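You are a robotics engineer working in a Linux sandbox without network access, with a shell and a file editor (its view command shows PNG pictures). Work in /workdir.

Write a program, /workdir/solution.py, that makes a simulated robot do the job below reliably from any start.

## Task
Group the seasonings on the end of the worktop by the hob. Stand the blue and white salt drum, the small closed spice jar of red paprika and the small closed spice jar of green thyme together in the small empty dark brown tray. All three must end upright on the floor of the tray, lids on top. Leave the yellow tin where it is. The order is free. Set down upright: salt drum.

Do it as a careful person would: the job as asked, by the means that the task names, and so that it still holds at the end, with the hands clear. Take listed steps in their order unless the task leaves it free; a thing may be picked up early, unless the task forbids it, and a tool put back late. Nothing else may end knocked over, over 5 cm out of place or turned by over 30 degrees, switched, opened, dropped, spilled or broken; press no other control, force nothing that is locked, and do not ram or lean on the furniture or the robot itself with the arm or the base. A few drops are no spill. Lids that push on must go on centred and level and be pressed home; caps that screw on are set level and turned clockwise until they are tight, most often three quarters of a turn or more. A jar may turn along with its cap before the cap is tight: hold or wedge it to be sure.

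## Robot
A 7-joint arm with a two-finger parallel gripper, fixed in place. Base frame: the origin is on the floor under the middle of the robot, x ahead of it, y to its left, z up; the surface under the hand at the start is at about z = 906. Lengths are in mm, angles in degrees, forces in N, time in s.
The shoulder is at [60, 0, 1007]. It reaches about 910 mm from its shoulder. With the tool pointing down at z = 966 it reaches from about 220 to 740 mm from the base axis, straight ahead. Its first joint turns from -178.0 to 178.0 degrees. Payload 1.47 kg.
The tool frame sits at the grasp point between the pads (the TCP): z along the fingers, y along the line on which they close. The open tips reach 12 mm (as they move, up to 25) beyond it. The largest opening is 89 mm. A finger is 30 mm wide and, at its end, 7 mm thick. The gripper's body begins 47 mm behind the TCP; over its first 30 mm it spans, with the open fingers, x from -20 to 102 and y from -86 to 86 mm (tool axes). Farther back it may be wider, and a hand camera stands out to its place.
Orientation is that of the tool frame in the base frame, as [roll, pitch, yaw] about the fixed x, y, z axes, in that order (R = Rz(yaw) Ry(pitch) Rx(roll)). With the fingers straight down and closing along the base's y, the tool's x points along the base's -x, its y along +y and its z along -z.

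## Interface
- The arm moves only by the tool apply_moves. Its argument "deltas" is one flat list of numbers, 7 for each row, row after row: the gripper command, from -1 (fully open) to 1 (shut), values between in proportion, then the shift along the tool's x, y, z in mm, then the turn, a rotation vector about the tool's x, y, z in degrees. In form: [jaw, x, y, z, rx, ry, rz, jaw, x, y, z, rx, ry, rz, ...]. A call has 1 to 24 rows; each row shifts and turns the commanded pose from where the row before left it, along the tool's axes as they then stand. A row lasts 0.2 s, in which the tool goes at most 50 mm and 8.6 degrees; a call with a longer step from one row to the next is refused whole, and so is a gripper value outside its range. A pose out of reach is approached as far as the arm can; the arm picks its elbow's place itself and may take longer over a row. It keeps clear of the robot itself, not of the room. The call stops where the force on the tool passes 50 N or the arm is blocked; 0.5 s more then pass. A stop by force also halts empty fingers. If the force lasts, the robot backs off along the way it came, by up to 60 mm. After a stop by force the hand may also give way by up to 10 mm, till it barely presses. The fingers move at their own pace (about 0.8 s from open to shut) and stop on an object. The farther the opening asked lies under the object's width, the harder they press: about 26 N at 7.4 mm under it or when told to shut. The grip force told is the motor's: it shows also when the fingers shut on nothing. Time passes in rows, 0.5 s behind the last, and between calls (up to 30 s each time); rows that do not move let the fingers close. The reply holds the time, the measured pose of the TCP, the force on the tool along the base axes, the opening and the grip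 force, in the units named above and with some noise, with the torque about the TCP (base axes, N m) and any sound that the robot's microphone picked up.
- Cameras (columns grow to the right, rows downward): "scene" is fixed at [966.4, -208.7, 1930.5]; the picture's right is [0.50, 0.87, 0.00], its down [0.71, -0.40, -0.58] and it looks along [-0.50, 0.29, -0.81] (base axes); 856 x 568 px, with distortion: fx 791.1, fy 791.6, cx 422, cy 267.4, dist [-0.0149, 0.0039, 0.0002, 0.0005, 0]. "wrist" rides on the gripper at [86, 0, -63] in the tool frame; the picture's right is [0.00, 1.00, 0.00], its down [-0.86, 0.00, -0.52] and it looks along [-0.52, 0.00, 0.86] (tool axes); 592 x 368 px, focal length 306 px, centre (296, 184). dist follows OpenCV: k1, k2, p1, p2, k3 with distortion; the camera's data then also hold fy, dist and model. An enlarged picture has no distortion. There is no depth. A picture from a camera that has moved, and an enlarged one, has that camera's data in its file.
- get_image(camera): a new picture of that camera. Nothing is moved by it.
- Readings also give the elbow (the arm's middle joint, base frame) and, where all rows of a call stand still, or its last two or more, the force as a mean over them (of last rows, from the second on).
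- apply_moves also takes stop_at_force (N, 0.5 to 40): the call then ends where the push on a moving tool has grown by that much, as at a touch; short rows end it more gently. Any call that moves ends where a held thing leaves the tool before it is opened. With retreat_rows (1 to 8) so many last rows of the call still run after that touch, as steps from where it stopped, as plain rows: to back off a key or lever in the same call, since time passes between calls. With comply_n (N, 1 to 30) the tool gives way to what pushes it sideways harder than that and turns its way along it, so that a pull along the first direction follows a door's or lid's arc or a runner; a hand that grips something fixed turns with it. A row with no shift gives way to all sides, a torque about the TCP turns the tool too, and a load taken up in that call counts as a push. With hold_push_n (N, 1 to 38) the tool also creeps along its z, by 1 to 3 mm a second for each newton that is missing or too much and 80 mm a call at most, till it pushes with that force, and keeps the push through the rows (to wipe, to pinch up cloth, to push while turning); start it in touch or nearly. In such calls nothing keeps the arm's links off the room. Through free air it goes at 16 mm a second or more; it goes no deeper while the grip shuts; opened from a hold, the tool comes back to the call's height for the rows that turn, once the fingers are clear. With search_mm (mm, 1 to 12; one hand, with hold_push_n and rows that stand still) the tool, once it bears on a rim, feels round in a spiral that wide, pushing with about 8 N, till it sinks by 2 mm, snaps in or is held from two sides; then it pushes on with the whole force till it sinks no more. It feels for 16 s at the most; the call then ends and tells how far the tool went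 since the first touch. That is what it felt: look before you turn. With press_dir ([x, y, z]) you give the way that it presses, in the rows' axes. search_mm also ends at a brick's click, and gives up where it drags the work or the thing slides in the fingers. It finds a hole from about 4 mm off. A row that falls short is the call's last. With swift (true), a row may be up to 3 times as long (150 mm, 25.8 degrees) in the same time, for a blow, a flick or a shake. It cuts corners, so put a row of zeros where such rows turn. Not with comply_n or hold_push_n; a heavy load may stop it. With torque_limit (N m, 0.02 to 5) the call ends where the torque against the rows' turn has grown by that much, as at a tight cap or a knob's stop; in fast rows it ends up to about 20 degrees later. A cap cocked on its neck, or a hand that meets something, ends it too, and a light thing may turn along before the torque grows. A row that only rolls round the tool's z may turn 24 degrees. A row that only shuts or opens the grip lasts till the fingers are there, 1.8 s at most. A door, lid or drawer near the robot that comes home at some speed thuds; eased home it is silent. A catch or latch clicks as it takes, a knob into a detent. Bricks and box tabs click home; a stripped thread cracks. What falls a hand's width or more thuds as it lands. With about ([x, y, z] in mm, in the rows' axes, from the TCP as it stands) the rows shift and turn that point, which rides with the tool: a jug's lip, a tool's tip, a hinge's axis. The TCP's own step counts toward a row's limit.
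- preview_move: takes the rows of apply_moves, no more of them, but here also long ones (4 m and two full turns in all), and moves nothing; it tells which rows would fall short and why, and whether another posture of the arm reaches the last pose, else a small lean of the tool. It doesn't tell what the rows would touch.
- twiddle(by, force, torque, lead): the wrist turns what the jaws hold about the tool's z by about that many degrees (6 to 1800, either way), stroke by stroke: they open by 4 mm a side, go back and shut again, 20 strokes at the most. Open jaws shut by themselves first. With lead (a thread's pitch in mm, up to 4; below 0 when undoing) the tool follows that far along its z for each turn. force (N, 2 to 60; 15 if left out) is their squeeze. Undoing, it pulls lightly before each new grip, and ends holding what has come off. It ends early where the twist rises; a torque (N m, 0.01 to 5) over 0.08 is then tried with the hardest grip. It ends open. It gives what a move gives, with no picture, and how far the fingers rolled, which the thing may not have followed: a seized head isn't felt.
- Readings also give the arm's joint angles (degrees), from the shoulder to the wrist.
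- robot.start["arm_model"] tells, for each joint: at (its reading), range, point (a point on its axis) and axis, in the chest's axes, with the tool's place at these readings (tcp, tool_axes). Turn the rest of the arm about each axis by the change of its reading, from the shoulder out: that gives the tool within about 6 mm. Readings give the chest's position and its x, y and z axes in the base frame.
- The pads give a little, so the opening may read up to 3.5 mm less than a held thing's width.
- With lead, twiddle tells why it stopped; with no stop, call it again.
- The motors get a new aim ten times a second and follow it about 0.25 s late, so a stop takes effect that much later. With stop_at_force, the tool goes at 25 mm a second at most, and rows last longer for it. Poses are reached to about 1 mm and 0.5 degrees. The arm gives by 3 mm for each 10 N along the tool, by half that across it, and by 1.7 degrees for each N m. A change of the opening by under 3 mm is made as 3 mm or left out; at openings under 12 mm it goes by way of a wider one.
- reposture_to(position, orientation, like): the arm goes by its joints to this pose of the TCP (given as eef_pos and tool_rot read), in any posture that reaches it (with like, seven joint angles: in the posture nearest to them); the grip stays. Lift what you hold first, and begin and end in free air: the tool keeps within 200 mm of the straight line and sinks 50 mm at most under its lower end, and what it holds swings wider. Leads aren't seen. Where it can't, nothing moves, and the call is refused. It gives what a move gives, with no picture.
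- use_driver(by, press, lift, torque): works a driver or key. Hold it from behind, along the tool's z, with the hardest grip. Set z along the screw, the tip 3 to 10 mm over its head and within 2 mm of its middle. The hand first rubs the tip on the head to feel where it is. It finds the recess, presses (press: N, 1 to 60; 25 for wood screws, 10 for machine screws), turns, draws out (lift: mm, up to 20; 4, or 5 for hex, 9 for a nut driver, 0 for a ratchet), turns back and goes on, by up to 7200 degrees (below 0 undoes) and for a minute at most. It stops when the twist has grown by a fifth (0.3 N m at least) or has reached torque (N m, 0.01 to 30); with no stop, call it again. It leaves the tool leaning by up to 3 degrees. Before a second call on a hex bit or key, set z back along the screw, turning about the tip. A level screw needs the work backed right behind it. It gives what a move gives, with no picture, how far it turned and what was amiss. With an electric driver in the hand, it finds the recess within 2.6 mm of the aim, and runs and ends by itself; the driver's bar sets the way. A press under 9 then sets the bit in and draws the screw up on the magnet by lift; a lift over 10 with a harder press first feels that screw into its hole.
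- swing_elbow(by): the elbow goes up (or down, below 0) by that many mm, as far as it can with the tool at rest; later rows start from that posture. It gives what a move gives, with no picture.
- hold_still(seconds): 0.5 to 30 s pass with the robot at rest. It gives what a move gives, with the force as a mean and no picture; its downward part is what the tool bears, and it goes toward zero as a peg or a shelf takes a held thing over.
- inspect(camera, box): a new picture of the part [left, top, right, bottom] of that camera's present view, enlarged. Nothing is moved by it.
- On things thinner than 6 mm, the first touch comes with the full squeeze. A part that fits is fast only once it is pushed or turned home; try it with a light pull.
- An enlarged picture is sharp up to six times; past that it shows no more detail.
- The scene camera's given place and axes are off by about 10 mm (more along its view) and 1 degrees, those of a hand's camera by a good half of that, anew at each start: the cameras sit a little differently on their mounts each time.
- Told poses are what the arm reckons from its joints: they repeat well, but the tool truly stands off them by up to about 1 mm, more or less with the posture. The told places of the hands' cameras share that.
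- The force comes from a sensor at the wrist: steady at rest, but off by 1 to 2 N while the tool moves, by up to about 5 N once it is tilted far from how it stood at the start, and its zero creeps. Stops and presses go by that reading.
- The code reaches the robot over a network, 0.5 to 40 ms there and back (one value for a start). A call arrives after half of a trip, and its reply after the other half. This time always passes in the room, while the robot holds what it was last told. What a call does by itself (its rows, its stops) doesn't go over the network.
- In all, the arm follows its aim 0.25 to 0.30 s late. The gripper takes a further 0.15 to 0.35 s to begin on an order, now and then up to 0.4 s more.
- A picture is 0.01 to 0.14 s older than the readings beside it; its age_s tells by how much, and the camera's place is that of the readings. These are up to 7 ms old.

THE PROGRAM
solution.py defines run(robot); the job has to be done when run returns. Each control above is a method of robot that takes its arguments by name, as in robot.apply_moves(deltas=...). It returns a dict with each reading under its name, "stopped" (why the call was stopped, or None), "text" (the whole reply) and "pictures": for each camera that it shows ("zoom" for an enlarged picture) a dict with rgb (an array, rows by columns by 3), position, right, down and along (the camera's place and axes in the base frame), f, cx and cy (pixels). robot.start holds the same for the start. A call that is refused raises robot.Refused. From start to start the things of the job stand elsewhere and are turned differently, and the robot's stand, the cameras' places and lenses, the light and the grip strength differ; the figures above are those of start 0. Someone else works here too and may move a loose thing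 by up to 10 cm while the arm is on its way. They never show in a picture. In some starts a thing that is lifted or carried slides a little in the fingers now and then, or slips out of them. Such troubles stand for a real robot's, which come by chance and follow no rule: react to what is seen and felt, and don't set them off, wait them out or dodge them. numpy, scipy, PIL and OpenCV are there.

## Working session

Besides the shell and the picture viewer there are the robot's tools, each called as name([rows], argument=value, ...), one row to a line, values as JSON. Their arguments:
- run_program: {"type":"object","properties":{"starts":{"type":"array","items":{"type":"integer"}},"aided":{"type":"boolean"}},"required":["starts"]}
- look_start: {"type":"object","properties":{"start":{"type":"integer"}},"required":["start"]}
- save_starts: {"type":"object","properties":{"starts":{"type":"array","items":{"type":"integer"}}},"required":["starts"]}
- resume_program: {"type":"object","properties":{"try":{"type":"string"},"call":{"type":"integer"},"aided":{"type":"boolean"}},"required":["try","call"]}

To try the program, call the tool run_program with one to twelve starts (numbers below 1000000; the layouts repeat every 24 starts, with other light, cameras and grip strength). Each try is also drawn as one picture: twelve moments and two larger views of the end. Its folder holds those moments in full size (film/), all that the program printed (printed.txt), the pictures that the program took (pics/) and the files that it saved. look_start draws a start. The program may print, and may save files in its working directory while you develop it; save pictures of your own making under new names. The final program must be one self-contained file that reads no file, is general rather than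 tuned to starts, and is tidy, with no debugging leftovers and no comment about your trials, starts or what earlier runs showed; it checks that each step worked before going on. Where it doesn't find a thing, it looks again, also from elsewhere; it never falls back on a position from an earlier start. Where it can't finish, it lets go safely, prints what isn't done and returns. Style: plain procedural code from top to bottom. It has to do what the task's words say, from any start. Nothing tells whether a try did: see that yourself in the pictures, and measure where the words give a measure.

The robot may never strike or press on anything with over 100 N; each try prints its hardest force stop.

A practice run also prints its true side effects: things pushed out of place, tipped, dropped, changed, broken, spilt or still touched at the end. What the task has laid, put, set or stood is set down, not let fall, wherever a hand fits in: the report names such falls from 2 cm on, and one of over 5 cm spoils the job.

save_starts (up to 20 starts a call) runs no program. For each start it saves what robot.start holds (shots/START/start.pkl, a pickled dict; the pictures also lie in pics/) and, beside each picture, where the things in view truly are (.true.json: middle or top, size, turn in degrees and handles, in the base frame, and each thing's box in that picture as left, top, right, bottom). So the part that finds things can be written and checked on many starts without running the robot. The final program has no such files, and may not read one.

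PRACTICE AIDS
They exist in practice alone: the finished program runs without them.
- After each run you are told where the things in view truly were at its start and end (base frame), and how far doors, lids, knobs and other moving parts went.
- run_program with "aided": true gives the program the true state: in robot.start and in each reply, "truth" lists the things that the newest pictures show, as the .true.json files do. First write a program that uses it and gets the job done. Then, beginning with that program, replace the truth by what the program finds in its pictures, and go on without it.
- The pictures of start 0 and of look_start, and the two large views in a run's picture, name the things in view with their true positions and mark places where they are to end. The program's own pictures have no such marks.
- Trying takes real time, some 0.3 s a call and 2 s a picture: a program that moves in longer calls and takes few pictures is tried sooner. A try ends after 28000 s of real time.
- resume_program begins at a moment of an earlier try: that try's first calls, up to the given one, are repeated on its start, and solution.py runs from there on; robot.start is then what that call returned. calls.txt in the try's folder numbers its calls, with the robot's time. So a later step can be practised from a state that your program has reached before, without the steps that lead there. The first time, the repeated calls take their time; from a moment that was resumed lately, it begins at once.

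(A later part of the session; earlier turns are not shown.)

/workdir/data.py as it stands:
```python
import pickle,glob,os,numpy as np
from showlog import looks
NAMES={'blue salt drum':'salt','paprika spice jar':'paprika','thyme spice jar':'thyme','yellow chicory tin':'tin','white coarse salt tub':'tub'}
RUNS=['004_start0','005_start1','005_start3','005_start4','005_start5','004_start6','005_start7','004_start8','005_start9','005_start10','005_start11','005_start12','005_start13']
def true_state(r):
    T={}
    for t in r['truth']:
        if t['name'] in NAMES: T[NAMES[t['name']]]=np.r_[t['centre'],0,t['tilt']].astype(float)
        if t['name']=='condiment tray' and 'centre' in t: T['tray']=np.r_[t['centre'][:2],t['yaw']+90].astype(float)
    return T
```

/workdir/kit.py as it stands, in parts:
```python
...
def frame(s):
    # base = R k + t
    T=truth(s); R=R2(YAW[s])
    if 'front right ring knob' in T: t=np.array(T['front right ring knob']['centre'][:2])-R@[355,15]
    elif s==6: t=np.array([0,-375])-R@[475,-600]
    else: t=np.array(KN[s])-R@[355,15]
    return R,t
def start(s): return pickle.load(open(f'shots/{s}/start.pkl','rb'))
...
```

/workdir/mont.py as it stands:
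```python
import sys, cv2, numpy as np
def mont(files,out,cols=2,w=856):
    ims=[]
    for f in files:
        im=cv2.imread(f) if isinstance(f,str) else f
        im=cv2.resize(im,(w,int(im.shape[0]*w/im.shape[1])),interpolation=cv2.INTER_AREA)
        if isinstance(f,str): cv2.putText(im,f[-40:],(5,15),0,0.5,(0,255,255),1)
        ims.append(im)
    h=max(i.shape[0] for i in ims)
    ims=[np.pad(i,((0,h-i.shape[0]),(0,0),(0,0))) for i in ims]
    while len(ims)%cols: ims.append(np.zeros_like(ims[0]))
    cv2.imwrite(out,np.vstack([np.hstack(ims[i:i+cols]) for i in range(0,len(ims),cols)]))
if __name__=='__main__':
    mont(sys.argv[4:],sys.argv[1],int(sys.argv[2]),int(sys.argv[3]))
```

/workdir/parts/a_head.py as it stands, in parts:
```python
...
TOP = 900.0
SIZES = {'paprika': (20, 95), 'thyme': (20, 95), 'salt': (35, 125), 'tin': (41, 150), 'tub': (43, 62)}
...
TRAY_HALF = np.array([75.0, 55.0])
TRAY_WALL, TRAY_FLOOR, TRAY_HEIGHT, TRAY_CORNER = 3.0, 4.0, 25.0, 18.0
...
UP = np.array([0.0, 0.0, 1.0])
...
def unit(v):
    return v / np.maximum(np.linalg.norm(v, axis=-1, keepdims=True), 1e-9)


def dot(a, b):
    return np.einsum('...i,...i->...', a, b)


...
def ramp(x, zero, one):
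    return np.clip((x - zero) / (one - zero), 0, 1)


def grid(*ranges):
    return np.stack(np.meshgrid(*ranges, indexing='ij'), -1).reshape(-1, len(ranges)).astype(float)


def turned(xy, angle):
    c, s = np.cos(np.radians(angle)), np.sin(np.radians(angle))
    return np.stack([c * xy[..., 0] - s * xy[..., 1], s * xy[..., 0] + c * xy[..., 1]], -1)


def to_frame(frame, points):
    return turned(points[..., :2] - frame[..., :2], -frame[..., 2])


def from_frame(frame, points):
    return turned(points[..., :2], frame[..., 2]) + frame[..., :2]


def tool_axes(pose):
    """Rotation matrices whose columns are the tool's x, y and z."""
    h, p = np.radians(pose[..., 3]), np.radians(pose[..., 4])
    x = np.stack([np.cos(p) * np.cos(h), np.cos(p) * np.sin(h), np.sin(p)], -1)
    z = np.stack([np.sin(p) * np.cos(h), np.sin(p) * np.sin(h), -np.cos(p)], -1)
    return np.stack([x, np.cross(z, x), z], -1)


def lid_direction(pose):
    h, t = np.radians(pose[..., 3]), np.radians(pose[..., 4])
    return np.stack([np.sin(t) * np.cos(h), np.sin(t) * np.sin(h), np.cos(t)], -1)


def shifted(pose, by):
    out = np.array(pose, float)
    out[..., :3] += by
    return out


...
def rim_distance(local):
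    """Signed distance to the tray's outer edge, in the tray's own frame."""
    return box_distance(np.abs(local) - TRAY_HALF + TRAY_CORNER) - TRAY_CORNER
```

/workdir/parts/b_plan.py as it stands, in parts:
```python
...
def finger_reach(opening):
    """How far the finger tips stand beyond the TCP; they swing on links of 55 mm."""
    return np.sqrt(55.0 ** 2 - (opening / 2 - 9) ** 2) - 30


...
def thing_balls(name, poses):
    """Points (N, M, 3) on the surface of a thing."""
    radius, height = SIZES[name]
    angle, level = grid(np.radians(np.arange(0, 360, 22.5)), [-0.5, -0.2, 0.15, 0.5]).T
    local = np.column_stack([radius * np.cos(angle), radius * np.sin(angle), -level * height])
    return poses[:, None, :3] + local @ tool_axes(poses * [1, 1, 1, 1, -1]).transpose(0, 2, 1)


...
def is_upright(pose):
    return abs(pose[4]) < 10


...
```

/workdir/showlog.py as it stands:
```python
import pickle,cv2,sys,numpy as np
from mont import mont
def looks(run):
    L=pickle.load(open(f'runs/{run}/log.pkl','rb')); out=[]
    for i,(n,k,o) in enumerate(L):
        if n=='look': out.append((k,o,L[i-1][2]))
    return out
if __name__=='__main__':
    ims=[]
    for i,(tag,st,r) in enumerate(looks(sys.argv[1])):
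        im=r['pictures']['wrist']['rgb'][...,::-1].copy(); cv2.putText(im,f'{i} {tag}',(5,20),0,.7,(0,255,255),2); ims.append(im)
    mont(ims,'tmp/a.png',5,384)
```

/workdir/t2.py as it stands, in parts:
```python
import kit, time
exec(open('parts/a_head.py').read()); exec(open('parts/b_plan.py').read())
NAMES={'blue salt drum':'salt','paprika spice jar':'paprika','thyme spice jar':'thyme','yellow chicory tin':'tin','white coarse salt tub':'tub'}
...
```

View /workdir/tmp/a.png

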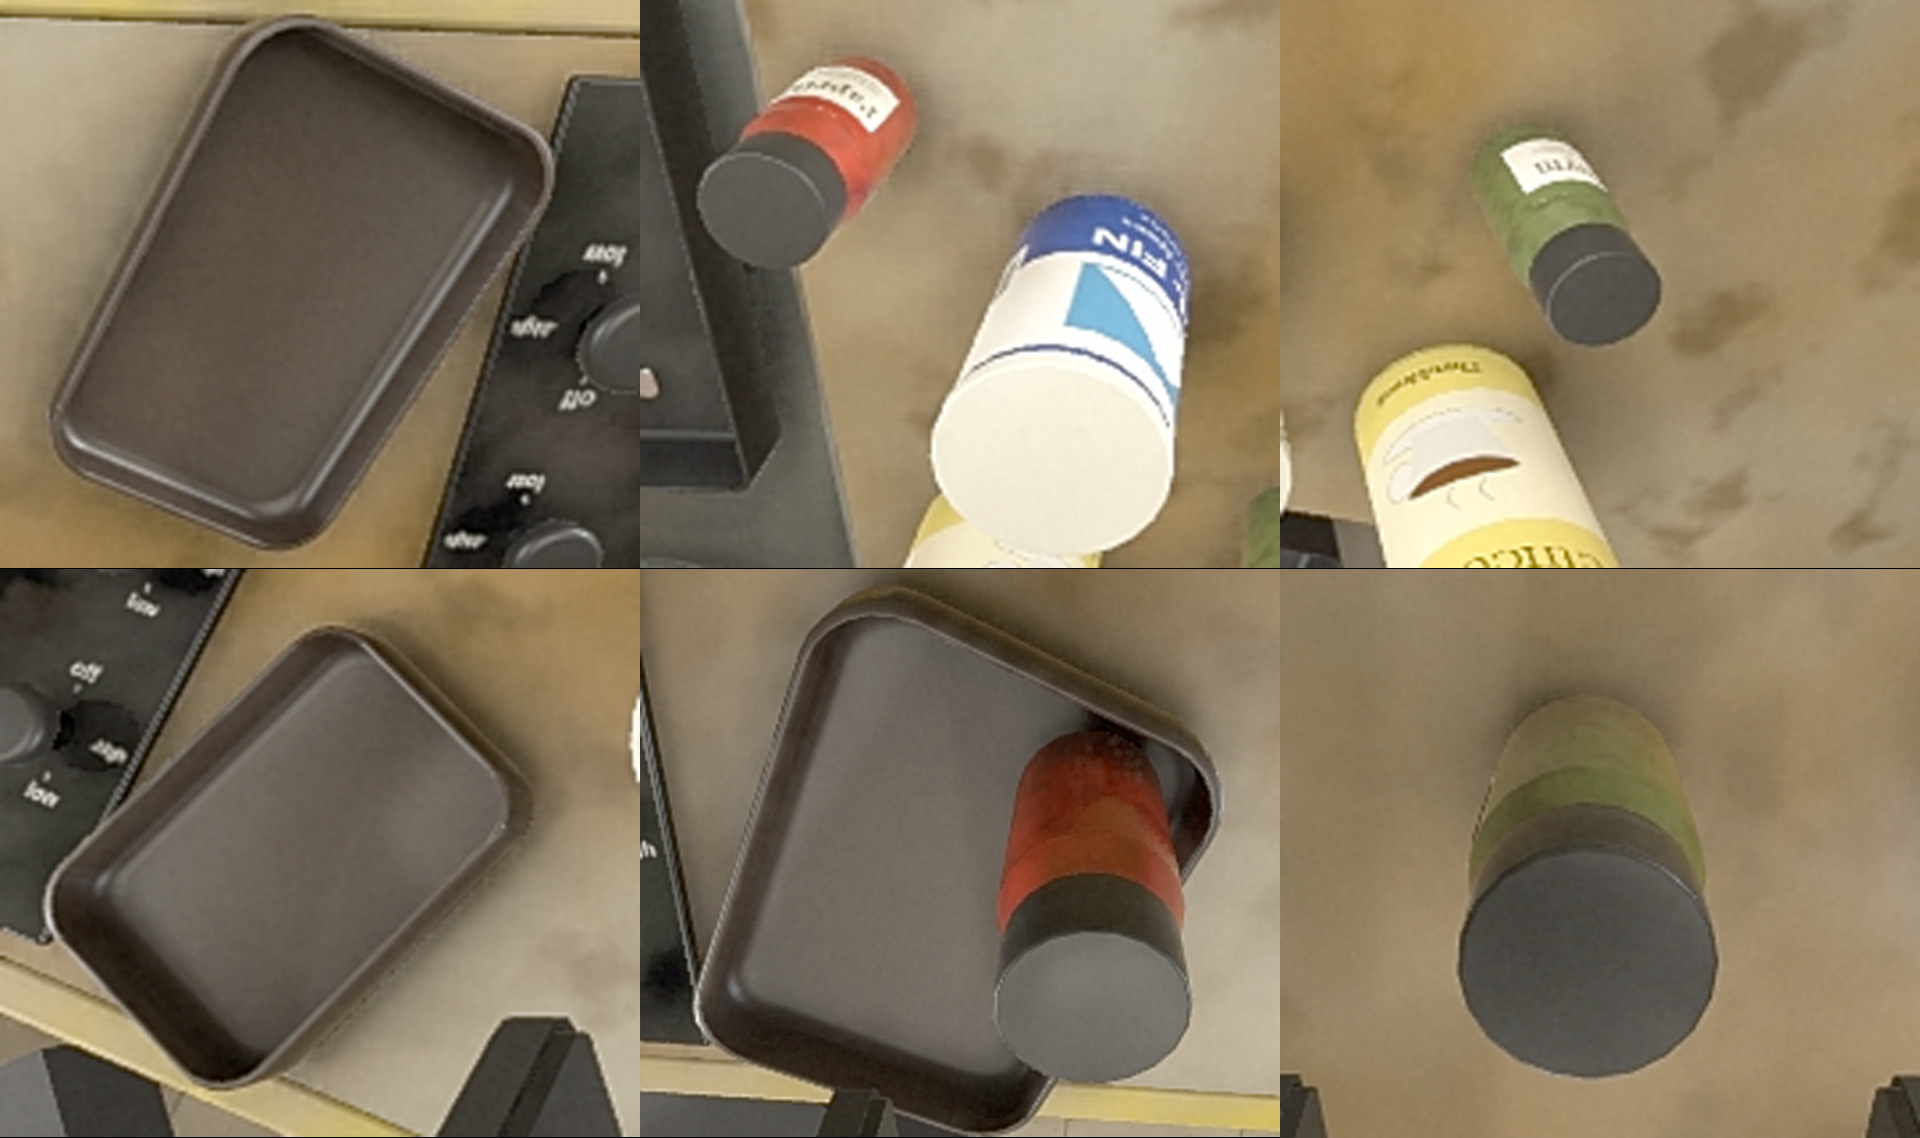

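```bash
cd /workdir && python3 - <<'E'
import kit,numpy as np
for s in range(18):
    p=kit.start(s)['pictures']; print(s,{k:np.round(v,3).tolist() for k,v in p['scene'].items() if k in('f','fy','dist')},p['scene']['rgb'].shape,{k:v for k,v in p['wrist'].items() if k in('f','fy','dist','cx','cy')})
from data import *
for run in RUNS:
    L=looks(run); 
    K={t['name']:t['centre'] for tag,st,r in L for t in r['truth'] if 'knob' in t['name'] and 'front right' in t['name']}
    print(run,len(L),L[0][1]['worktop'].round(),L[-1][1]['worktop'].round(),K,[sorted(true_state(L[i][2])).__len__() for i in range(4)])
E
```

```text
0 {'f': 791.1, 'fy': 791.6, 'dist': [-0.015, 0.004, 0.0, 0.0, 0.0]} (568, 856, 3) {'f': 305.5, 'cx': 296.0, 'cy': 184.0}
1 {'f': 791.1, 'fy': 791.6, 'dist': [-0.015, 0.004, 0.0, 0.0, 0.0]} (568, 856, 3) {'f': 305.5, 'cx': 296.0, 'cy': 184.0}
2 {'f': 791.1, 'fy': 791.6, 'dist': [-0.015, 0.004, 0.0, 0.0, 0.0]} (568, 856, 3) {'f': 305.5, 'cx': 296.0, 'cy': 184.0}
3 {'f': 750.0, 'fy': 750.4, 'dist': [-0.015, 0.004, 0.0, 0.0, 0.0]} (568, 856, 3) {'f': 305.5, 'cx': 296.0, 'cy': 184.0}
4 {'f': 791.1, 'fy': 791.6, 'dist': [-0.015, 0.004, 0.0, 0.0, 0.0]} (568, 856, 3) {'f': 305.5, 'cx': 296.0, 'cy': 184.0}
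5 {'f': 791.1, 'fy': 791.6, 'dist': [-0.015, 0.004, 0.0, 0.0, 0.0]} (568, 856, 3) {'f': 305.5, 'cx': 296.0, 'cy': 184.0}
6 {'f': 740.5, 'fy': 740.9, 'dist': [-0.015, 0.004, 0.0, 0.0, 0.0]} (568, 856, 3) {'f': 305.5, 'cx': 296.0, 'cy': 184.0}
7 {'f': 791.1, 'fy': 791.6, 'dist': [-0.015, 0.004, 0.0, 0.0, 0.0]} (568, 856, 3) {'f': 305.5, 'cx': 296.0, 'cy': 184.0}
8 {'f': 791.1, 'fy': 791.6, 'dist': [-0.015, 0.004, 0.0, 0.0, 0.0]} (568, 856, 3) {'f': 305.5, 'cx': 296.0, 'cy': 184.0}
9 {'f': 791.1, 'fy': 791.6, 'dist': [-0.015, 0.004, 0.0, 0.0, 0.0]} (568, 856, 3) {'f': 305.5, 'cx': 296.0, 'cy': 184.0}
10 {'f': 791.1, 'fy': 791.6, 'dist': [-0.015, 0.004, 0.0, 0.0, 0.0]} (568, 856, 3) {'f': 305.5, 'cx': 296.0, 'cy': 184.0}
11 {'f': 759.6, 'fy': 760.1, 'dist': [-0.015, 0.004, 0.0, 0.0, 0.0]} (568, 856, 3) {'f': 305.5, 'cx': 296.0, 'cy': 184.0}
12 {'f': 791.1, 'fy': 791.6, 'dist': [-0.015, 0.004, 0.0, 0.0, 0.0]} (568, 856, 3) {'f': 305.5, 'cx': 296.0, 'cy': 184.0}
13 {'f': 791.1, 'fy': 791.6, 'dist': [-0.015, 0.004, 0.0, 0.0, 0.0]} (568, 856, 3) {'f': 305.5, 'cx': 296.0, 'cy': 184.0}
14 {'f': 684.8, 'fy': 685.2, 'dist': [-0.015, 0.004, 0.0, 0.0, 0.0]} (568, 856, 3) {'f': 305.5, 'cx': 296.0, 'cy': 184.0}
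15 {'f': 791.1, 'fy': 791.6, 'dist': [-0.015, 0.004, 0.0, 0.0, 0.0]} (568, 856, 3) {'f': 305.5, 'cx': 296.0, 'cy': 184.0}
16 {'f': 791.1, 'fy': 791.6, 'dist': [-0.015, 0.004, 0.0, 0.0, 0.0]} (568, 856, 3) {'f': 305.5, 'cx': 296.0, 'cy': 184.0}
17 {'f': 791.1, 'fy': 791.6, 'dist': [-0.015, 0.004, 0.0, 0.0, 0.0]} (568, 856, 3) {'f': 305.5, 'cx': 296.0, 'cy': 184.0}
004_start0 24 [ 569. -120.   45.] [ 569. -120.   45.] {'front right ring knob': [346.0, 226.0, 922.0]} [6, 6, 5, 6]
005_start1 25 [408. 252.  90.] [385. 255.  90.] {'front right ring knob': [-15.0, 355.0, 922.0]} [6, 5, 5, 6]
005_start3 26 [ 551. -139.   46.] [ 558. -128.   45.] {'front right ring knob': [346.0, 226.0, 922.0]} [5, 6, 5, 5]
005_start4 25 [ 265. -428.    1.] [ 255. -385.    0.] {'front right ring knob': [355.0, 15.0, 922.0]} [5, 6, 5, 5]
005_start5 25 [ 525. -115.   46.] [523. -92.  45.] {'front right ring knob': [311.0, 262.0, 922.0]} [5, 5, 6, 5]
004_start6 16 [ 232. -148.  270.] [ 232. -148.  270.] {'front right ring knob': [615.0, -255.0, 922.0]} [5, 6, 5, 6]
005_start7 24 [382. 237.  90.] [385. 255.  90.] {'front right ring knob': [-15.0, 355.0, 922.0]} [6, 5, 4, 6]
004_start8 24 [552. -60.  45.] [552. -60.  45.] {'front right ring knob': [346.0, 297.0, 922.0]} [5, 6, 5, 5]
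005_start9 24 [ 518. -101.   46.] [488. -57.  45.] {'front right ring knob': [276.0, 297.0, 922.0]} [5, 6, 5, 5]
005_start10 24 [ 525. -100.   46.] [523. -92.  45.] {'front right ring knob': [311.0, 262.0, 922.0]} [5, 5, 6, 5]
005_start11 25 [554. -69.  47.] [558. -57.  45.] {'front right ring knob': [346.0, 297.0, 922.0]} [5, 6, 5, 5]
005_start12 18 [594. -74.  45.] [558. -57.  45.] {'front right ring knob': [346.0, 297.0, 922.0]} [6, 5, 5, 5]
005_start13 31 [576. -90.  47.] [558. -57.  45.] {'front right ring knob': [346.0, 297.0, 922.0]} [5, 6, 5, 5]
```

```bash
cd /workdir && cp -r parts parts_v1 && python3 - <<'E'
import re
s=open('parts/a_head.py').read()
s=s.replace("""    return turned(points[..., :2] - frame[..., :2], -frame[..., 2])""","""    return turned(points[..., :2] - frame[..., :2], -frame[..., 3])""")
s=s.replace("""    return turned(points[..., :2], frame[..., 2]) + frame[..., :2]""","""    return turned(points[..., :2], frame[..., 3]) + frame[..., :2]""")
s=s.replace('''def shifted(pose, by):''','''def body_axes(pose):
    """Rotation matrices whose columns are a thing's own x, y and z; z points to its lid."""
    z = lid_direction(pose)
    y = tool_axes(pose)[..., 1] * -1
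    return np.stack([np.cross(y, z), y, z], -1)


def placed(pose, local):
    """Base coordinates of points (M, 3) that are given in a thing's own axes."""
    return pose[..., None, :3] + local @ np.swapaxes(body_axes(pose), -1, -2)


def shifted(pose, by):''')
open('parts/a_head.py','w').write(s)
E
cat > parts/d_see.py <<'E'
# ---------------------------------------------------------------- pictures

def make_view(picture):
    """A picture with its camera's data."""
    return {'rgb': picture['rgb'].astype('f4'), 'eye': np.array(picture['position'], float),
            'axes': np.column_stack([picture[key] for key in ('right', 'down', 'along')]),
            'focal': picture['f'], 'centre': np.array([picture['cx'], picture['cy']]) - 0.5,
            'bend': picture.get('dist', [0])[0], 'mount': np.zeros(6), 'hand': [], 'held': None}


def project(view, points, mount=None):
    """Pixels of points. The mount is the camera's shift and turn from where it is said to be."""
    mount = view['mount'] if mount is None else mount
    turn = Rotation.from_rotvec(mount[3:], degrees=True).as_matrix()
    local = (points - view['eye'] - view['axes'] @ mount[:3]) @ (view['axes'] @ turn)
    xy = local[..., :2] / np.maximum(local[..., 2:], 1)
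    if view['bend']:
        xy = xy * (1 + view['bend'] * np.minimum(dot(xy, xy), 2)[..., None])
    return view['centre'] + view['focal'] * xy


def sample(image, pixels):
    """Values of an image at pixels (N, M, 2); zero outside of it."""
    return cv2.remap(image, np.clip(pixels, -9, 9999).astype('f4'), None, cv2.INTER_LINEAR)


def hand_hulls(world):
    """Points round each finger, where the hand now is."""
    half, tip = world['reading']['width'] / 2, finger_reach(world['reading']['width'])
    finger = np.vstack([grid([-16, 16], [half - 1, half + 9], [tip + 1]),
                        grid([-16, 16], [half - 3, half + 27], [tip - 45])])
    return [world['pose'][:3] + (finger * [1, side, 1]) @ world['axes'].T for side in (-1, 1)]


def open_pixels(view, things, margin=4):
    """Mask of the pixels that neither the fingers nor the given things cover."""
    mask = np.ones(view['rgb'].shape[:2], 'u1')
    for hull in view['hand'] + [thing_surface(name, pose) for name, pose in things.items()]:
        if ((hull - view['eye']) @ view['axes'][:, 2]).max() > 0:
            corners = cv2.convexHull(np.clip(project(view, hull), -9000, 9000).astype('i4'))
            cv2.fillConvexPoly(mask, corners, 0)
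    return cv2.erode(mask, np.ones((2 * margin + 1,) * 2), borderValue=0).astype('f4')


# ---------------------------------------------------------------- fitting outlines to edges

def cylinder_edges(radius, low, high, eye, rings):
    """Points and directions of the edges that a cylinder shows to an eye, in its own axes."""
    angles = np.radians(np.arange(0, 360, 12))
    out = np.column_stack([np.cos(angles), np.sin(angles), 0 * angles])
    faces = out @ eye > radius
    points, ways = [], []
    for level, end_shows in ((low, eye[2] < low), (high, eye[2] > high))[:rings]:
        points += list((radius * out + level * UP)[faces != end_shows])
        ways += list(np.cross(UP, out)[faces != end_shows])
    if np.hypot(*eye[:2]) > radius + 0.1 * abs(eye[2]):
        for side in (-1, 1):
            angle = np.arctan2(eye[1], eye[0]) + side * np.arccos(radius / np.hypot(*eye[:2]))
            for level in np.arange(low + 4, high, 10):
                points.append([radius * np.cos(angle), radius * np.sin(angle), level])
                ways.append(UP)
    elif rings == 1:
        return [], []
    return points, ways


def model_edges(name, eye):
    """Points and directions of the edges that a thing, the tray or the worktop shows to an eye."""
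    points, ways = [], []
    if name == 'worktop':
        for a, b in WORKTOP_EDGES:
            count = int(np.linalg.norm(b - a) / 15)
            points += list(np.linspace(a, b, count))
            ways += [unit(b - a)] * count
    elif name == 'tray':
        for angle, share in grid([0, 90, 180, 270], np.linspace(-1, 1, 9)):
            out = np.r_[turned(np.array([1.0, 0]), angle), 0]
            point = (out * np.r_[TRAY_HALF, 0] + share * np.cross(UP, out) * np.r_[TRAY_HALF - TRAY_CORNER, 0])
            points.append(point + TRAY_HEIGHT * UP * (dot(out, eye - point) < 0))
            ways.append(np.cross(UP, out))
    else:
        radius, height = SIZES[name]
        jar = name in ('paprika', 'thyme')
        points, ways = cylinder_edges(radius, -height / 2, height / 2 - jar * 27, eye, 2 - jar)
        if jar:
            cap = cylinder_edges(CAP_RADIUS, height / 2 - CAP_HEIGHT, height / 2, eye, 2)
            points, ways = points + cap[0], ways + cap[1]
    return np.array(points), np.array(ways)


def find_edges(view, name, pose, others, reach):
    """Model points, and for each the nearest strong edge: its pixel, its normal and a weight."""
    local, ways = model_edges(name, (view['eye'] - pose[:3]) @ body_axes(pose))
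    pixels = project(view, placed(pose, local))
    along = unit(project(view, placed(pose, local + ways)) - pixels)
    normals = along[:, ::-1] * [1, -1]
    if name in SIZES:
        others = {other: at for other, at in others.items()
                  if np.linalg.norm((at[:3] - view['eye'])[:2]) < np.linalg.norm((pose[:3] - view['eye'])[:2])}
    shown = sample(open_pixels(view, others), pixels[:, None])[:, 0] > 0.99
    steps = np.arange(-reach - 2, reach + 2.1, 0.5)
    lines = pixels[:, None] + steps[:, None] * normals[:, None]
    colours = np.mean([sample(view['rgb'], lines + k * along[:, None]) for k in (-2, -1, 0, 1, 2)], axis=0)
    change = (colours[:, 4:] - colours[:, :-4]) / ((colours[:, 4:] + colours[:, :-4]).mean(-1, keepdims=True) / 2 + 25)
    strength = np.hypot(change.mean(-1), 3 * change.std(-1))
    peaks = (strength[:, 1:-1] >= strength[:, :-2]) & (strength[:, 1:-1] >= strength[:, 2:])
    best = 1 + (peaks * np.sqrt(strength[:, 1:-1]) * np.exp(-0.5 * (steps[3:-3] / reach) ** 2)).argmax(1)
    a, b, c = (strength[np.arange(len(best)), best + k] for k in (-1, 0, 1))
    offset = steps[2 + best] + 0.25 * np.clip((c - a) / np.maximum(2 * b - a - c, 1e-6), -1, 1)
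    weight = ramp(b, 0.06, 0.35)
    return local[shown], (pixels + offset[:, None] * normals)[shown], normals[shown], weight[shown]


def fit_edges(views, poses, things, calibrate=False, reaches=(8, 5, 3, 2)):
    """Shift the poses, and the camera's mount if asked, till the outlines lie on the edges."""
    poses = {name: pose.copy() for name, pose in poses.items()}
    free = {name: [0, 1] if name in SIZES and is_upright(pose) else [0, 1, 3] for name, pose in poses.items()}
    first = dict(poses)

    def unpack(x):
        out, at = {}, 6 * calibrate
        for name, pose in first.items():
            out[name] = pose.copy()
            out[name][free[name]] += x[at:at + len(free[name])]
            at += len(free[name])
        return x[:6] if calibrate else None, out

    def misses(x, edges):
        mount, now = unpack(x)
        out = [weight * dot(project(view, placed(now[name], local), mount) - found, normals)
               for view, name, (local, found, normals, weight) in edges]
        return np.concatenate(out + [x / spread])

    spread = np.r_[[6, 6, 6, 0.7, 0.7, 0.7][:6 * calibrate], [15] * sum(map(len, free.values()))]
    x = np.zeros(len(spread))
    for reach in reaches:
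        edges = [(view, name, find_edges(view, name, pose, {k: v for k, v in {**things, **poses}.items() if k != name and k in SIZES}, reach))
                 for view in views for name, pose in poses.items()]
        x = least_squares(misses, x, args=(edges,), loss='cauchy', f_scale=reach / 4, max_nfev=12).x
        mount, poses = unpack(x)
        if calibrate:
            for view in views:
                view['mount'] = mount
    return poses, edges
E
cat > dev.py <<'E'
import time,sys,pickle
from data import *
import kit
from mont import mont
for f in ('a_head','b_plan','d_see'): exec(compile(open(f'/workdir/parts/{f}.py').read(),f,'exec'))
CAP_RADIUS,CAP_HEIGHT=18.0,19.0
def thing_surface(name,pose): return thing_balls(name,pose[None])[0]
def view_of(l):
    tag,st,r=l; v=make_view(r['pictures']['wrist']); v['hand']=hand_hulls({'pose':st['pose'],'axes':st['axes'],'reading':{'width':st['width']}}); return v
def truths(ls):
    T={}
    for l in ls: T.update(true_state(l[2]))
    for n in T:
        if n in SIZES and l[1]['held']!=n: T[n][2]=TOP+SIZES[n][1]/2+4*(T[n][2]-TOP-SIZES[n][1]/2>2); T[n][4]=0
    if 'tray' in T: T['tray']=np.r_[T['tray'][:2],TOP,T['tray'][2],0]
    return T
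def draw(view,poses,edges=(),z=2):
    im=cv2.resize((255*(view['rgb'][...,::-1]/255)**0.7).astype('u1'),None,fx=z,fy=z,interpolation=cv2.INTER_CUBIC)
    for n,p in poses.items():
        l,_=model_edges(n,(view['eye']-p[:3])@body_axes(p))
        for q in project(view,placed(p,l)):
            if np.abs(q).max()<2000: cv2.circle(im,tuple(((q+.5)*z-.5).round().astype(int).tolist()),1,(0,255,0),-1)
    for v,n,(l,f,nn,w) in edges:
        if v is view:
            for q,ww in zip(f,w):
                if ww>0.2: cv2.circle(im,tuple(((q+.5)*z-.5).round().astype(int).tolist()),1,(255,0,255),-1)
    for h in view['hand']: cv2.polylines(im,[cv2.convexHull((np.clip(project(view,h),-3000,3000)*z).astype('i4'))],True,(255,255,0))
    return im
E
cat > t3.py <<'E'
from dev import *
np.set_printoptions(suppress=True,linewidth=200)
M={}
for run in RUNS:
    L=looks(run); V=[view_of(l) for l in L[:4]]; T=truths(L[:4]); t0=time.time()
    P,E=fit_edges(V,T,{},True,(10,7,4,3,2))
    M[run]=V[0]['mount']
    print(run,V[0]['mount'].round(1),{n[:3]:(P[n]-T[n])[[0,1,3] if n=='tray' else [0,1]].round(1).tolist() for n in sorted(P)},round(time.time()-t0,1))
    if run=='005_start13': mont([draw(v,P,E) for v in V],'tmp/a.png',2,1000)
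pickle.dump(M,open('tmp/mounts.pkl','wb'))
E
python3 t3.py
```

```text
004_start0 [-4.5 -4.3 10.6 -0.2 -0.6 -0.2] {'pap': [0.4, -1.9], 'sal': [1.5, -2.1], 'thy': [2.5, -0.6], 'tin': [2.3, -2.4], 'tra': [3.1, 0.5, -1.1], 'tub': [4.1, 1.3]} 2.8
005_start1 [ 0.7  5.9 -4.8  0.2 -0.3  0.2] {'pap': [0.5, -1.8], 'sal': [0.8, -1.9], 'thy': [1.3, -1.1], 'tin': [1.4, -2.0], 'tra': [-1.5, -0.6, -2.3], 'tub': [2.0, 0.3]} 2.5
005_start3 [ 3.4 -1.5 -3.3 -0.1 -0.1 -0. ] {'pap': [-1.5, 0.1], 'sal': [-1.6, -0.3], 'thy': [-0.3, 1.0], 'tin': [-0.5, -0.8], 'tra': [-2.8, -0.8, -0.1], 'tub': [0.5, 1.6]} 2.0
005_start4 [ 6.2  4.3 -6.1  0.2 -0.2  0.3] {'pap': [0.0, -2.4], 'sal': [0.3, -2.1], 'thy': [0.7, -1.2], 'tin': [0.6, -1.9], 'tra': [1.3, -3.4, -0.6], 'tub': [1.6, -1.2]} 2.7
005_start5 [-2.3 -3.2  5.   0.5 -0.3  0.2] {'pap': [-1.1, -1.0], 'sal': [-0.4, -0.6], 'thy': [0.8, 1.0], 'tin': [0.1, -1.4], 'tra': [-1.3, 2.8, -0.3], 'tub': [1.3, 0.2]} 2.1
004_start6 [ 5.6 -0.6 -5.7  0.1 -0.3  0.2] {'pap': [-0.0, 0.8], 'sal': [-1.8, -3.3], 'thy': [0.0, -0.7], 'tin': [-1.7, -1.7], 'tra': [1.5, 0.1, -0.0], 'tub': [0.2, -2.4]} 2.4
005_start7 [-0.6 -3.3 -6.   0.5  0.4  0.4] {'pap': [2.4, -1.4], 'sal': [2.4, -1.6], 'thy': [1.4, 0.1], 'tin': [2.9, -0.4], 'tra': [-0.4, -0.0, -0.3], 'tub': [2.0, 0.6]} 2.3
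004_start8 [  6.    5.7 -10.4   0.1  -0.1   0.1] {'pap': [-1.2, 0.4], 'sal': [-0.6, 1.0], 'thy': [-1.8, 2.0], 'tin': [-1.0, 0.9], 'tra': [-2.9, -2.7, -0.5], 'tub': [-0.9, 1.4]} 2.3
005_start9 [ 2.7  3.9 15.2 -0.1 -0.3  0.5] {'pap': [1.5, -0.2], 'sal': [2.2, -0.4], 'thy': [0.8, 2.0], 'tin': [2.2, 1.4], 'tra': [-1.9, -0.3, 0.1], 'tub': [0.2, 2.0]} 2.6
005_start10 [ 1.6 -6.  -5.3  0.2  0.1  0.6] {'pap': [-1.3, -4.1], 'sal': [0.1, -4.0], 'thy': [0.5, -0.2], 'tin': [1.5, -2.7], 'tra': [-1.1, 0.8, -0.5], 'tub': [2.6, -0.6]} 1.8
005_start11 [-1.4 -1.  -5.4  0.7  0.5 -0.1] {'pap': [-0.1, -1.9], 'sal': [-0.5, -0.9], 'thy': [-0.9, -0.5], 'tin': [0.3, -0.6], 'tra': [-0.1, 2.0, -0.8], 'tub': [-0.2, 0.1]} 2.7
005_start12 [ 0.1  4.6 -8.4  0.6  0.6 -0.2] {'pap': [0.3, -0.5], 'sal': [1.3, -0.5], 'thy': [0.1, 0.3], 'tin': [0.6, 0.1], 'tra': [-4.5, 2.4, 4.9], 'tub': [-0.1, 0.9]} 2.8
005_start13 [ 0.1 -8.  -1.1 -0.2 -0.2 -0.1] {'pap': [-0.6, 0.7], 'sal': [-0.7, 1.6], 'thy': [-0.3, 1.9], 'tin': [-0.3, 1.6], 'tra': [-5.5, 1.3, -1.7], 'tub': [-0.1, 3.3]} 1.9
```

View /workdir/tmp/a.png

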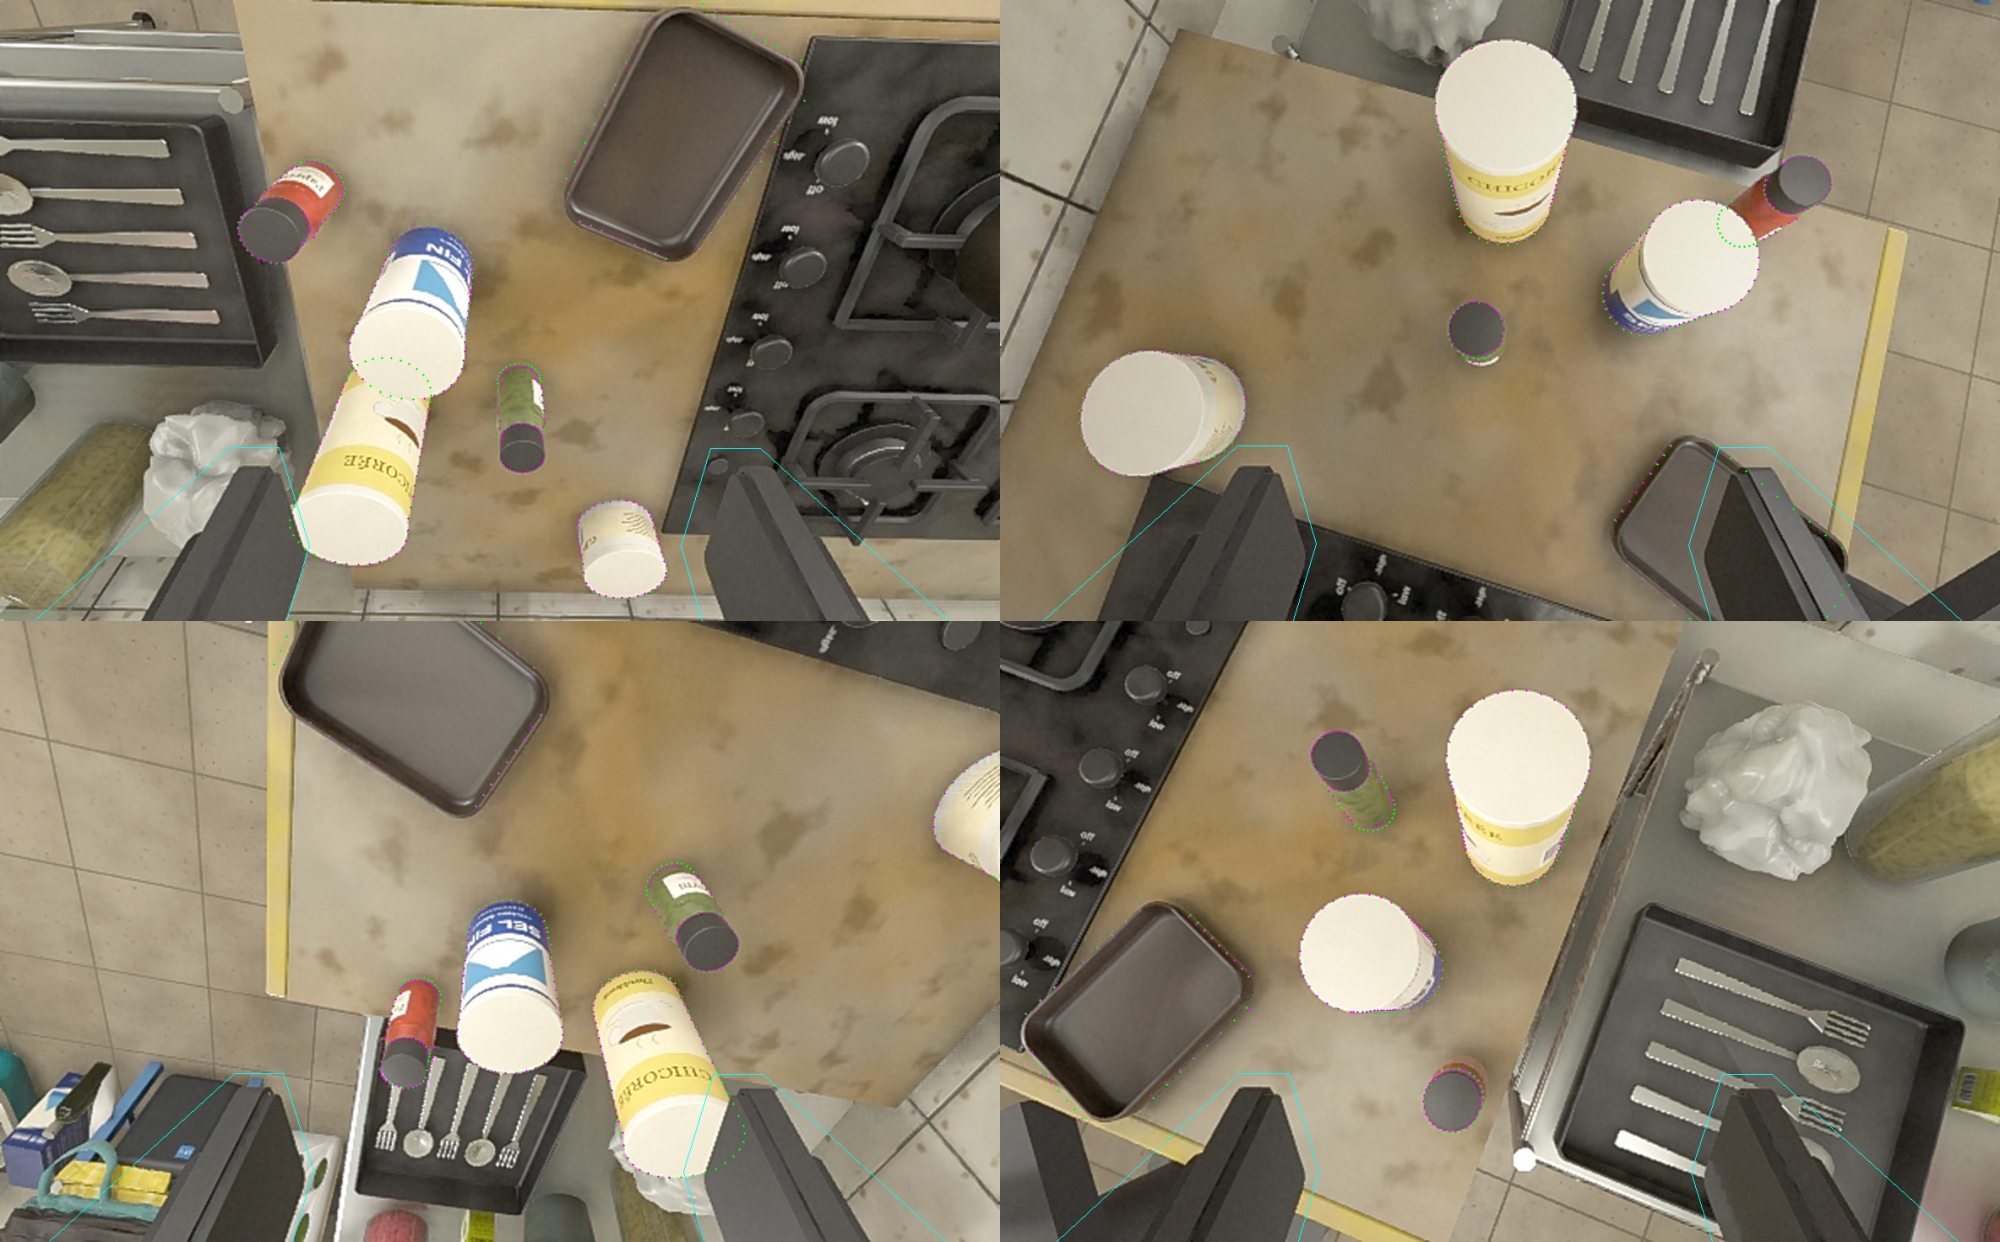

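```bash
cd /workdir && cat > t4.py <<'E'
from dev import *
np.set_printoptions(suppress=True,linewidth=200)
M0=pickle.load(open('tmp/mounts.pkl','rb')); M={}
for run in RUNS:
    L=[l for l in looks(run) if l[0].split()[0] in('survey','hover','left','final','trouble')]
    V=[view_of(l) for l in L]; Ts=[truths([l]) for l in L]
    m=M0[run].copy()
    for reach in (6,4,2,2):
        E=[]
        for v,T in zip(V,Ts):
            v['mount']=m; th={k:p for k,p in T.items() if k in SIZES}
            for n in th: E.append((v,T[n],find_edges(v,n,T[n],{k:p for k,p in th.items() if k!=n},reach)))
        def res(x):
            out=[]
            for v,p,(l,f,nn,w) in E:
                q=project(v,placed(p,l),x[:6])
                if len(x)>6: q=v['centre']+(q-v['centre'])*(1+x[6]/100)
                out.append(w*dot(q-f,nn))
            return np.concatenate(out)
        r=least_squares(res,m,loss='cauchy',f_scale=reach/4); m=r.x
    r2=least_squares(res,np.r_[m,0],loss='cauchy',f_scale=0.5)
    M[run]=m
    print(run,M0[run].round(1),m.round(2),np.median(np.abs(r.fun[r.fun!=0])).round(2),round(r.cost),'|',r2.x.round(2),round(r2.cost))
pickle.dump(M,open('tmp/true_mounts.pkl','wb'))
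E
python3 t4.py
```

```text
004_start0 [-4.5 -4.3 10.6 -0.2 -0.6 -0.2] [-7.61 -3.38 13.13 -0.25 -0.11 -0.58] 0.65 249 | [-7.77 -3.32 11.45 -0.22 -0.08 -0.57  0.77] 247
005_start1 [ 0.7  5.9 -4.8  0.2 -0.3  0.2] [ 0.45  4.14 -4.69  0.09 -0.16  0.01] 0.65 254 | [ 0.43  4.09 -7.01  0.09 -0.17  0.02  0.89] 252
005_start3 [ 3.4 -1.5 -3.3 -0.1 -0.1 -0. ] [ 4.76 -1.81 -2.89 -0.06 -0.28 -0.08] 0.65 234 | [ 5.   -2.08 -5.73 -0.1  -0.31 -0.07  1.  ] 229
005_start4 [ 6.2  4.3 -6.1  0.2 -0.2  0.3] [ 7.71  5.55 -6.37  0.46 -0.27 -0.06] 0.62 271 | [ 7.71  5.51 -6.71  0.44 -0.27 -0.06  0.16] 270
005_start5 [-2.3 -3.2  5.   0.5 -0.3  0.2] [-3.95 -3.87  5.29  0.39 -0.07 -0.07] 0.6 240 | [-3.94 -4.2   3.53  0.3  -0.07 -0.07  0.82] 233
004_start6 [ 5.6 -0.6 -5.7  0.1 -0.3  0.2] [ 3.74  0.91 -3.73  0.25 -0.17 -0.01] 0.51 134 | [ 3.9   0.94 -6.36  0.28 -0.21 -0.01  0.99] 130
005_start7 [-0.6 -3.3 -6.   0.5  0.4  0.4] [ 0.54 -3.82 -4.46  0.39  0.23 -0.12] 0.76 291 | [ 0.61 -3.64 -2.85  0.44  0.21 -0.13 -0.72] 289
004_start8 [  6.    5.7 -10.4   0.1  -0.1   0.1] [  6.25   7.67 -10.18   0.55  -0.12   0.05] 0.68 252 | [  6.31   7.49 -12.72   0.51  -0.11   0.05   0.99] 249
005_start9 [ 2.7  3.9 15.2 -0.1 -0.3  0.5] [ 0.48  3.96 16.17 -0.11  0.05  0.61] 0.68 231 | [ 0.44  3.79 14.07 -0.13  0.07  0.59  0.93] 225
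005_start10 [ 1.6 -6.  -5.3  0.2  0.1  0.6] [ 0.83 -4.14 -1.57  0.42  0.21 -0.01] 0.69 287 | [ 0.87 -4.17 -2.52  0.41  0.2   0.    0.46] 285
005_start11 [-1.4 -1.  -5.4  0.7  0.5 -0.1] [-1.7  -1.86 -5.97  0.57  0.52 -0.2 ] 0.57 220 | [-1.56 -2.04 -7.57  0.53  0.48 -0.2   0.75] 213
005_start12 [ 0.1  4.6 -8.4  0.6  0.6 -0.2] [ 0.73  3.79 -8.41  0.52  0.47 -0.22] 0.6 162 | [  0.75   3.46 -10.99   0.45   0.46  -0.23   0.92] 156
005_start13 [ 0.1 -8.  -1.1 -0.2 -0.2 -0.1] [ 1.24 -8.41 -0.27 -0.21 -0.43 -0.07] 0.7 320 | [ 1.2  -8.42 -1.6  -0.22 -0.41 -0.07  0.67] 318
```

```bash
cd /workdir && cat > t5.py <<'E'
from dev import *
np.set_printoptions(suppress=True,linewidth=200)
M=pickle.load(open('tmp/true_mounts.pkl','rb'))
ims=[]
for run,i in (('005_start13',0),('005_start13',9),('005_start13',3),('005_start12',0),('005_start3',9),('004_start8',8)):
    l=looks(run)[i]; v=view_of(l); v['mount']=M[run]; T=truths([l]); p=T['tray']
    X,Y=np.meshgrid(np.arange(-100,100,1/3),np.arange(-80,80,1/3))
    loc=np.dstack([X,Y,np.full(X.shape,25.)])
    im=sample(v['rgb'],project(v,placed(p,loc.reshape(-1,3))).reshape(X.shape+(2,)))
    im=np.ascontiguousarray((255*(im[...,::-1]/255)**0.6).astype('u1'))
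    d=np.abs(rim_distance(loc[...,:2]))<0.17
    im[d&((np.indices(X.shape).sum(0)//5)%2==0)]=(0,255,0)
    e=(v['eye']-p[:3])@body_axes(p); cv2.putText(im,str(e.round()),(5,20),0,.6,(0,255,255),2)
    ims.append(im)
mont(ims,'tmp/a.png',3,600)
# residuals per part
from collections import defaultdict
R=defaultdict(list)
for run in RUNS:
    for l in looks(run):
        if l[0].split()[0] not in('survey','hover','left','final'): continue
        v=view_of(l); v['mount']=M[run]; T=truths([l]); th={k:p for k,p in T.items() if k in SIZES}
        for n,p in th.items():
            lo,f,nn,w=find_edges(v,n,p,{k:q for k,q in th.items() if k!=n},3)
            if not len(lo): continue
            W=placed(p,lo); q=project(v,W); out=project(v,placed(p,lo*[1,1,1]+unit(lo*[1,1,0])))-q
            s=dot(out,nn); r=dot(f-q,nn)/np.where(np.abs(s)>0.3,s,np.nan)
            for z,rr,ww in zip(lo[:,2]+SIZES[n][1]/2,r,w):
                if ww>0.5 and np.isfinite(rr): R[n,round(z)].append(rr)
for k in sorted(R): print(k,len(R[k]),np.percentile(R[k],[25,50,75]).round(2))
E
python3 t5.py
```

```text
('paprika', 0) 1043 [-2.35 -1.12 -0.36]
('paprika', 4) 165 [-1.02 -0.28  0.43]
('paprika', 14) 167 [-0.74  0.05  0.64]
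('paprika', 24) 169 [-0.69  0.22  0.83]
('paprika', 34) 173 [-0.72  0.14  0.71]
('paprika', 44) 181 [-0.96  0.12  0.65]
('paprika', 54) 181 [-0.56  0.08  0.66]
('paprika', 64) 187 [-0.66 -0.11  0.43]
('paprika', 76) 1340 [-1.15 -0.43  0.09]
('paprika', 80) 194 [-0.94 -0.21  0.28]
('paprika', 90) 203 [-0.77 -0.11  0.31]
('paprika', 95) 1849 [-1.11 -0.46  0.1 ]
('salt', 0) 1252 [-2.3  -1.53 -0.67]
('salt', 4) 190 [-1.75 -0.99 -0.21]
('salt', 14) 192 [-1.75 -1.02 -0.31]
('salt', 24) 188 [-1.46 -0.75 -0.09]
('salt', 34) 186 [-1.36 -0.54 -0.03]
('salt', 44) 183 [-1.22 -0.49  0.05]
('salt', 54) 186 [-0.96 -0.38  0.24]
('salt', 64) 186 [-0.9  -0.44  0.24]
('salt', 74) 184 [-0.83 -0.4   0.22]
('salt', 84) 181 [-0.92 -0.4   0.18]
('salt', 94) 175 [-0.94 -0.36  0.16]
('salt', 104) 169 [-0.85 -0.29  0.32]
('salt', 114) 173 [-0.69 -0.05  0.57]
('salt', 124) 169 [-0.37  0.06  0.74]
('salt', 125) 1591 [-0.58  0.01  0.73]
('thyme', 0) 577 [-2.25 -1.26 -0.39]
('thyme', 4) 103 [-1.47 -0.15  0.36]
('thyme', 14) 108 [-0.75  0.15  0.7 ]
('thyme', 24) 120 [-0.57  0.3   0.91]
('thyme', 34) 120 [-0.62  0.25  0.85]
('thyme', 44) 116 [-0.59  0.2   0.93]
('thyme', 54) 116 [-0.59  0.18  0.76]
('thyme', 64) 124 [-1.09 -0.15  0.35]
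('thyme', 76) 1144 [-1.06 -0.41  0.24]
('thyme', 80) 182 [-1.05 -0.41  0.45]
('thyme', 90) 179 [-0.84 -0.29  0.36]
('thyme', 95) 1517 [-1.15 -0.43  0.18]
('tin', 0) 975 [-2.4  -1.6  -0.91]
('tin', 4) 146 [-1.03 -0.52  0.03]
('tin', 14) 142 [-0.89 -0.36  0.16]
('tin', 24) 140 [-0.9  -0.28  0.09]
('tin', 34) 136 [-0.84 -0.31  0.13]
('tin', 44) 128 [-0.82 -0.32  0.2 ]
('tin', 54) 130 [-0.95 -0.43  0.09]
('tin', 64) 126 [-0.94 -0.41 -0.02]
('tin', 74) 114 [-0.86 -0.39  0.06]
('tin', 84) 112 [-0.79 -0.31  0.15]
('tin', 94) 107 [-0.76 -0.2   0.12]
('tin', 104) 100 [-0.76 -0.22  0.16]
('tin', 114) 93 [-1.   -0.27  0.15]
('tin', 124) 90 [-0.92 -0.42  0.  ]
('tin', 134) 79 [-0.83 -0.3   0.09]
('tin', 144) 80 [-0.41  0.38  0.7 ]
('tin', 150) 609 [-0.49  0.1   0.76]
('tub', 0) 345 [-1.31 -0.79 -0.  ]
('tub', 4) 47 [-0.75 -0.14  0.35]
('tub', 14) 42 [-0.89 -0.06  0.36]
('tub', 24) 39 [-0.83 -0.18  0.28]
('tub', 34) 38 [-0.74 -0.13  0.36]
('tub', 44) 36 [-0.64  0.    0.61]
('tub', 54) 35 [-0.12  0.61  0.93]
('tub', 62) 280 [-0.86 -0.24  0.24]
```

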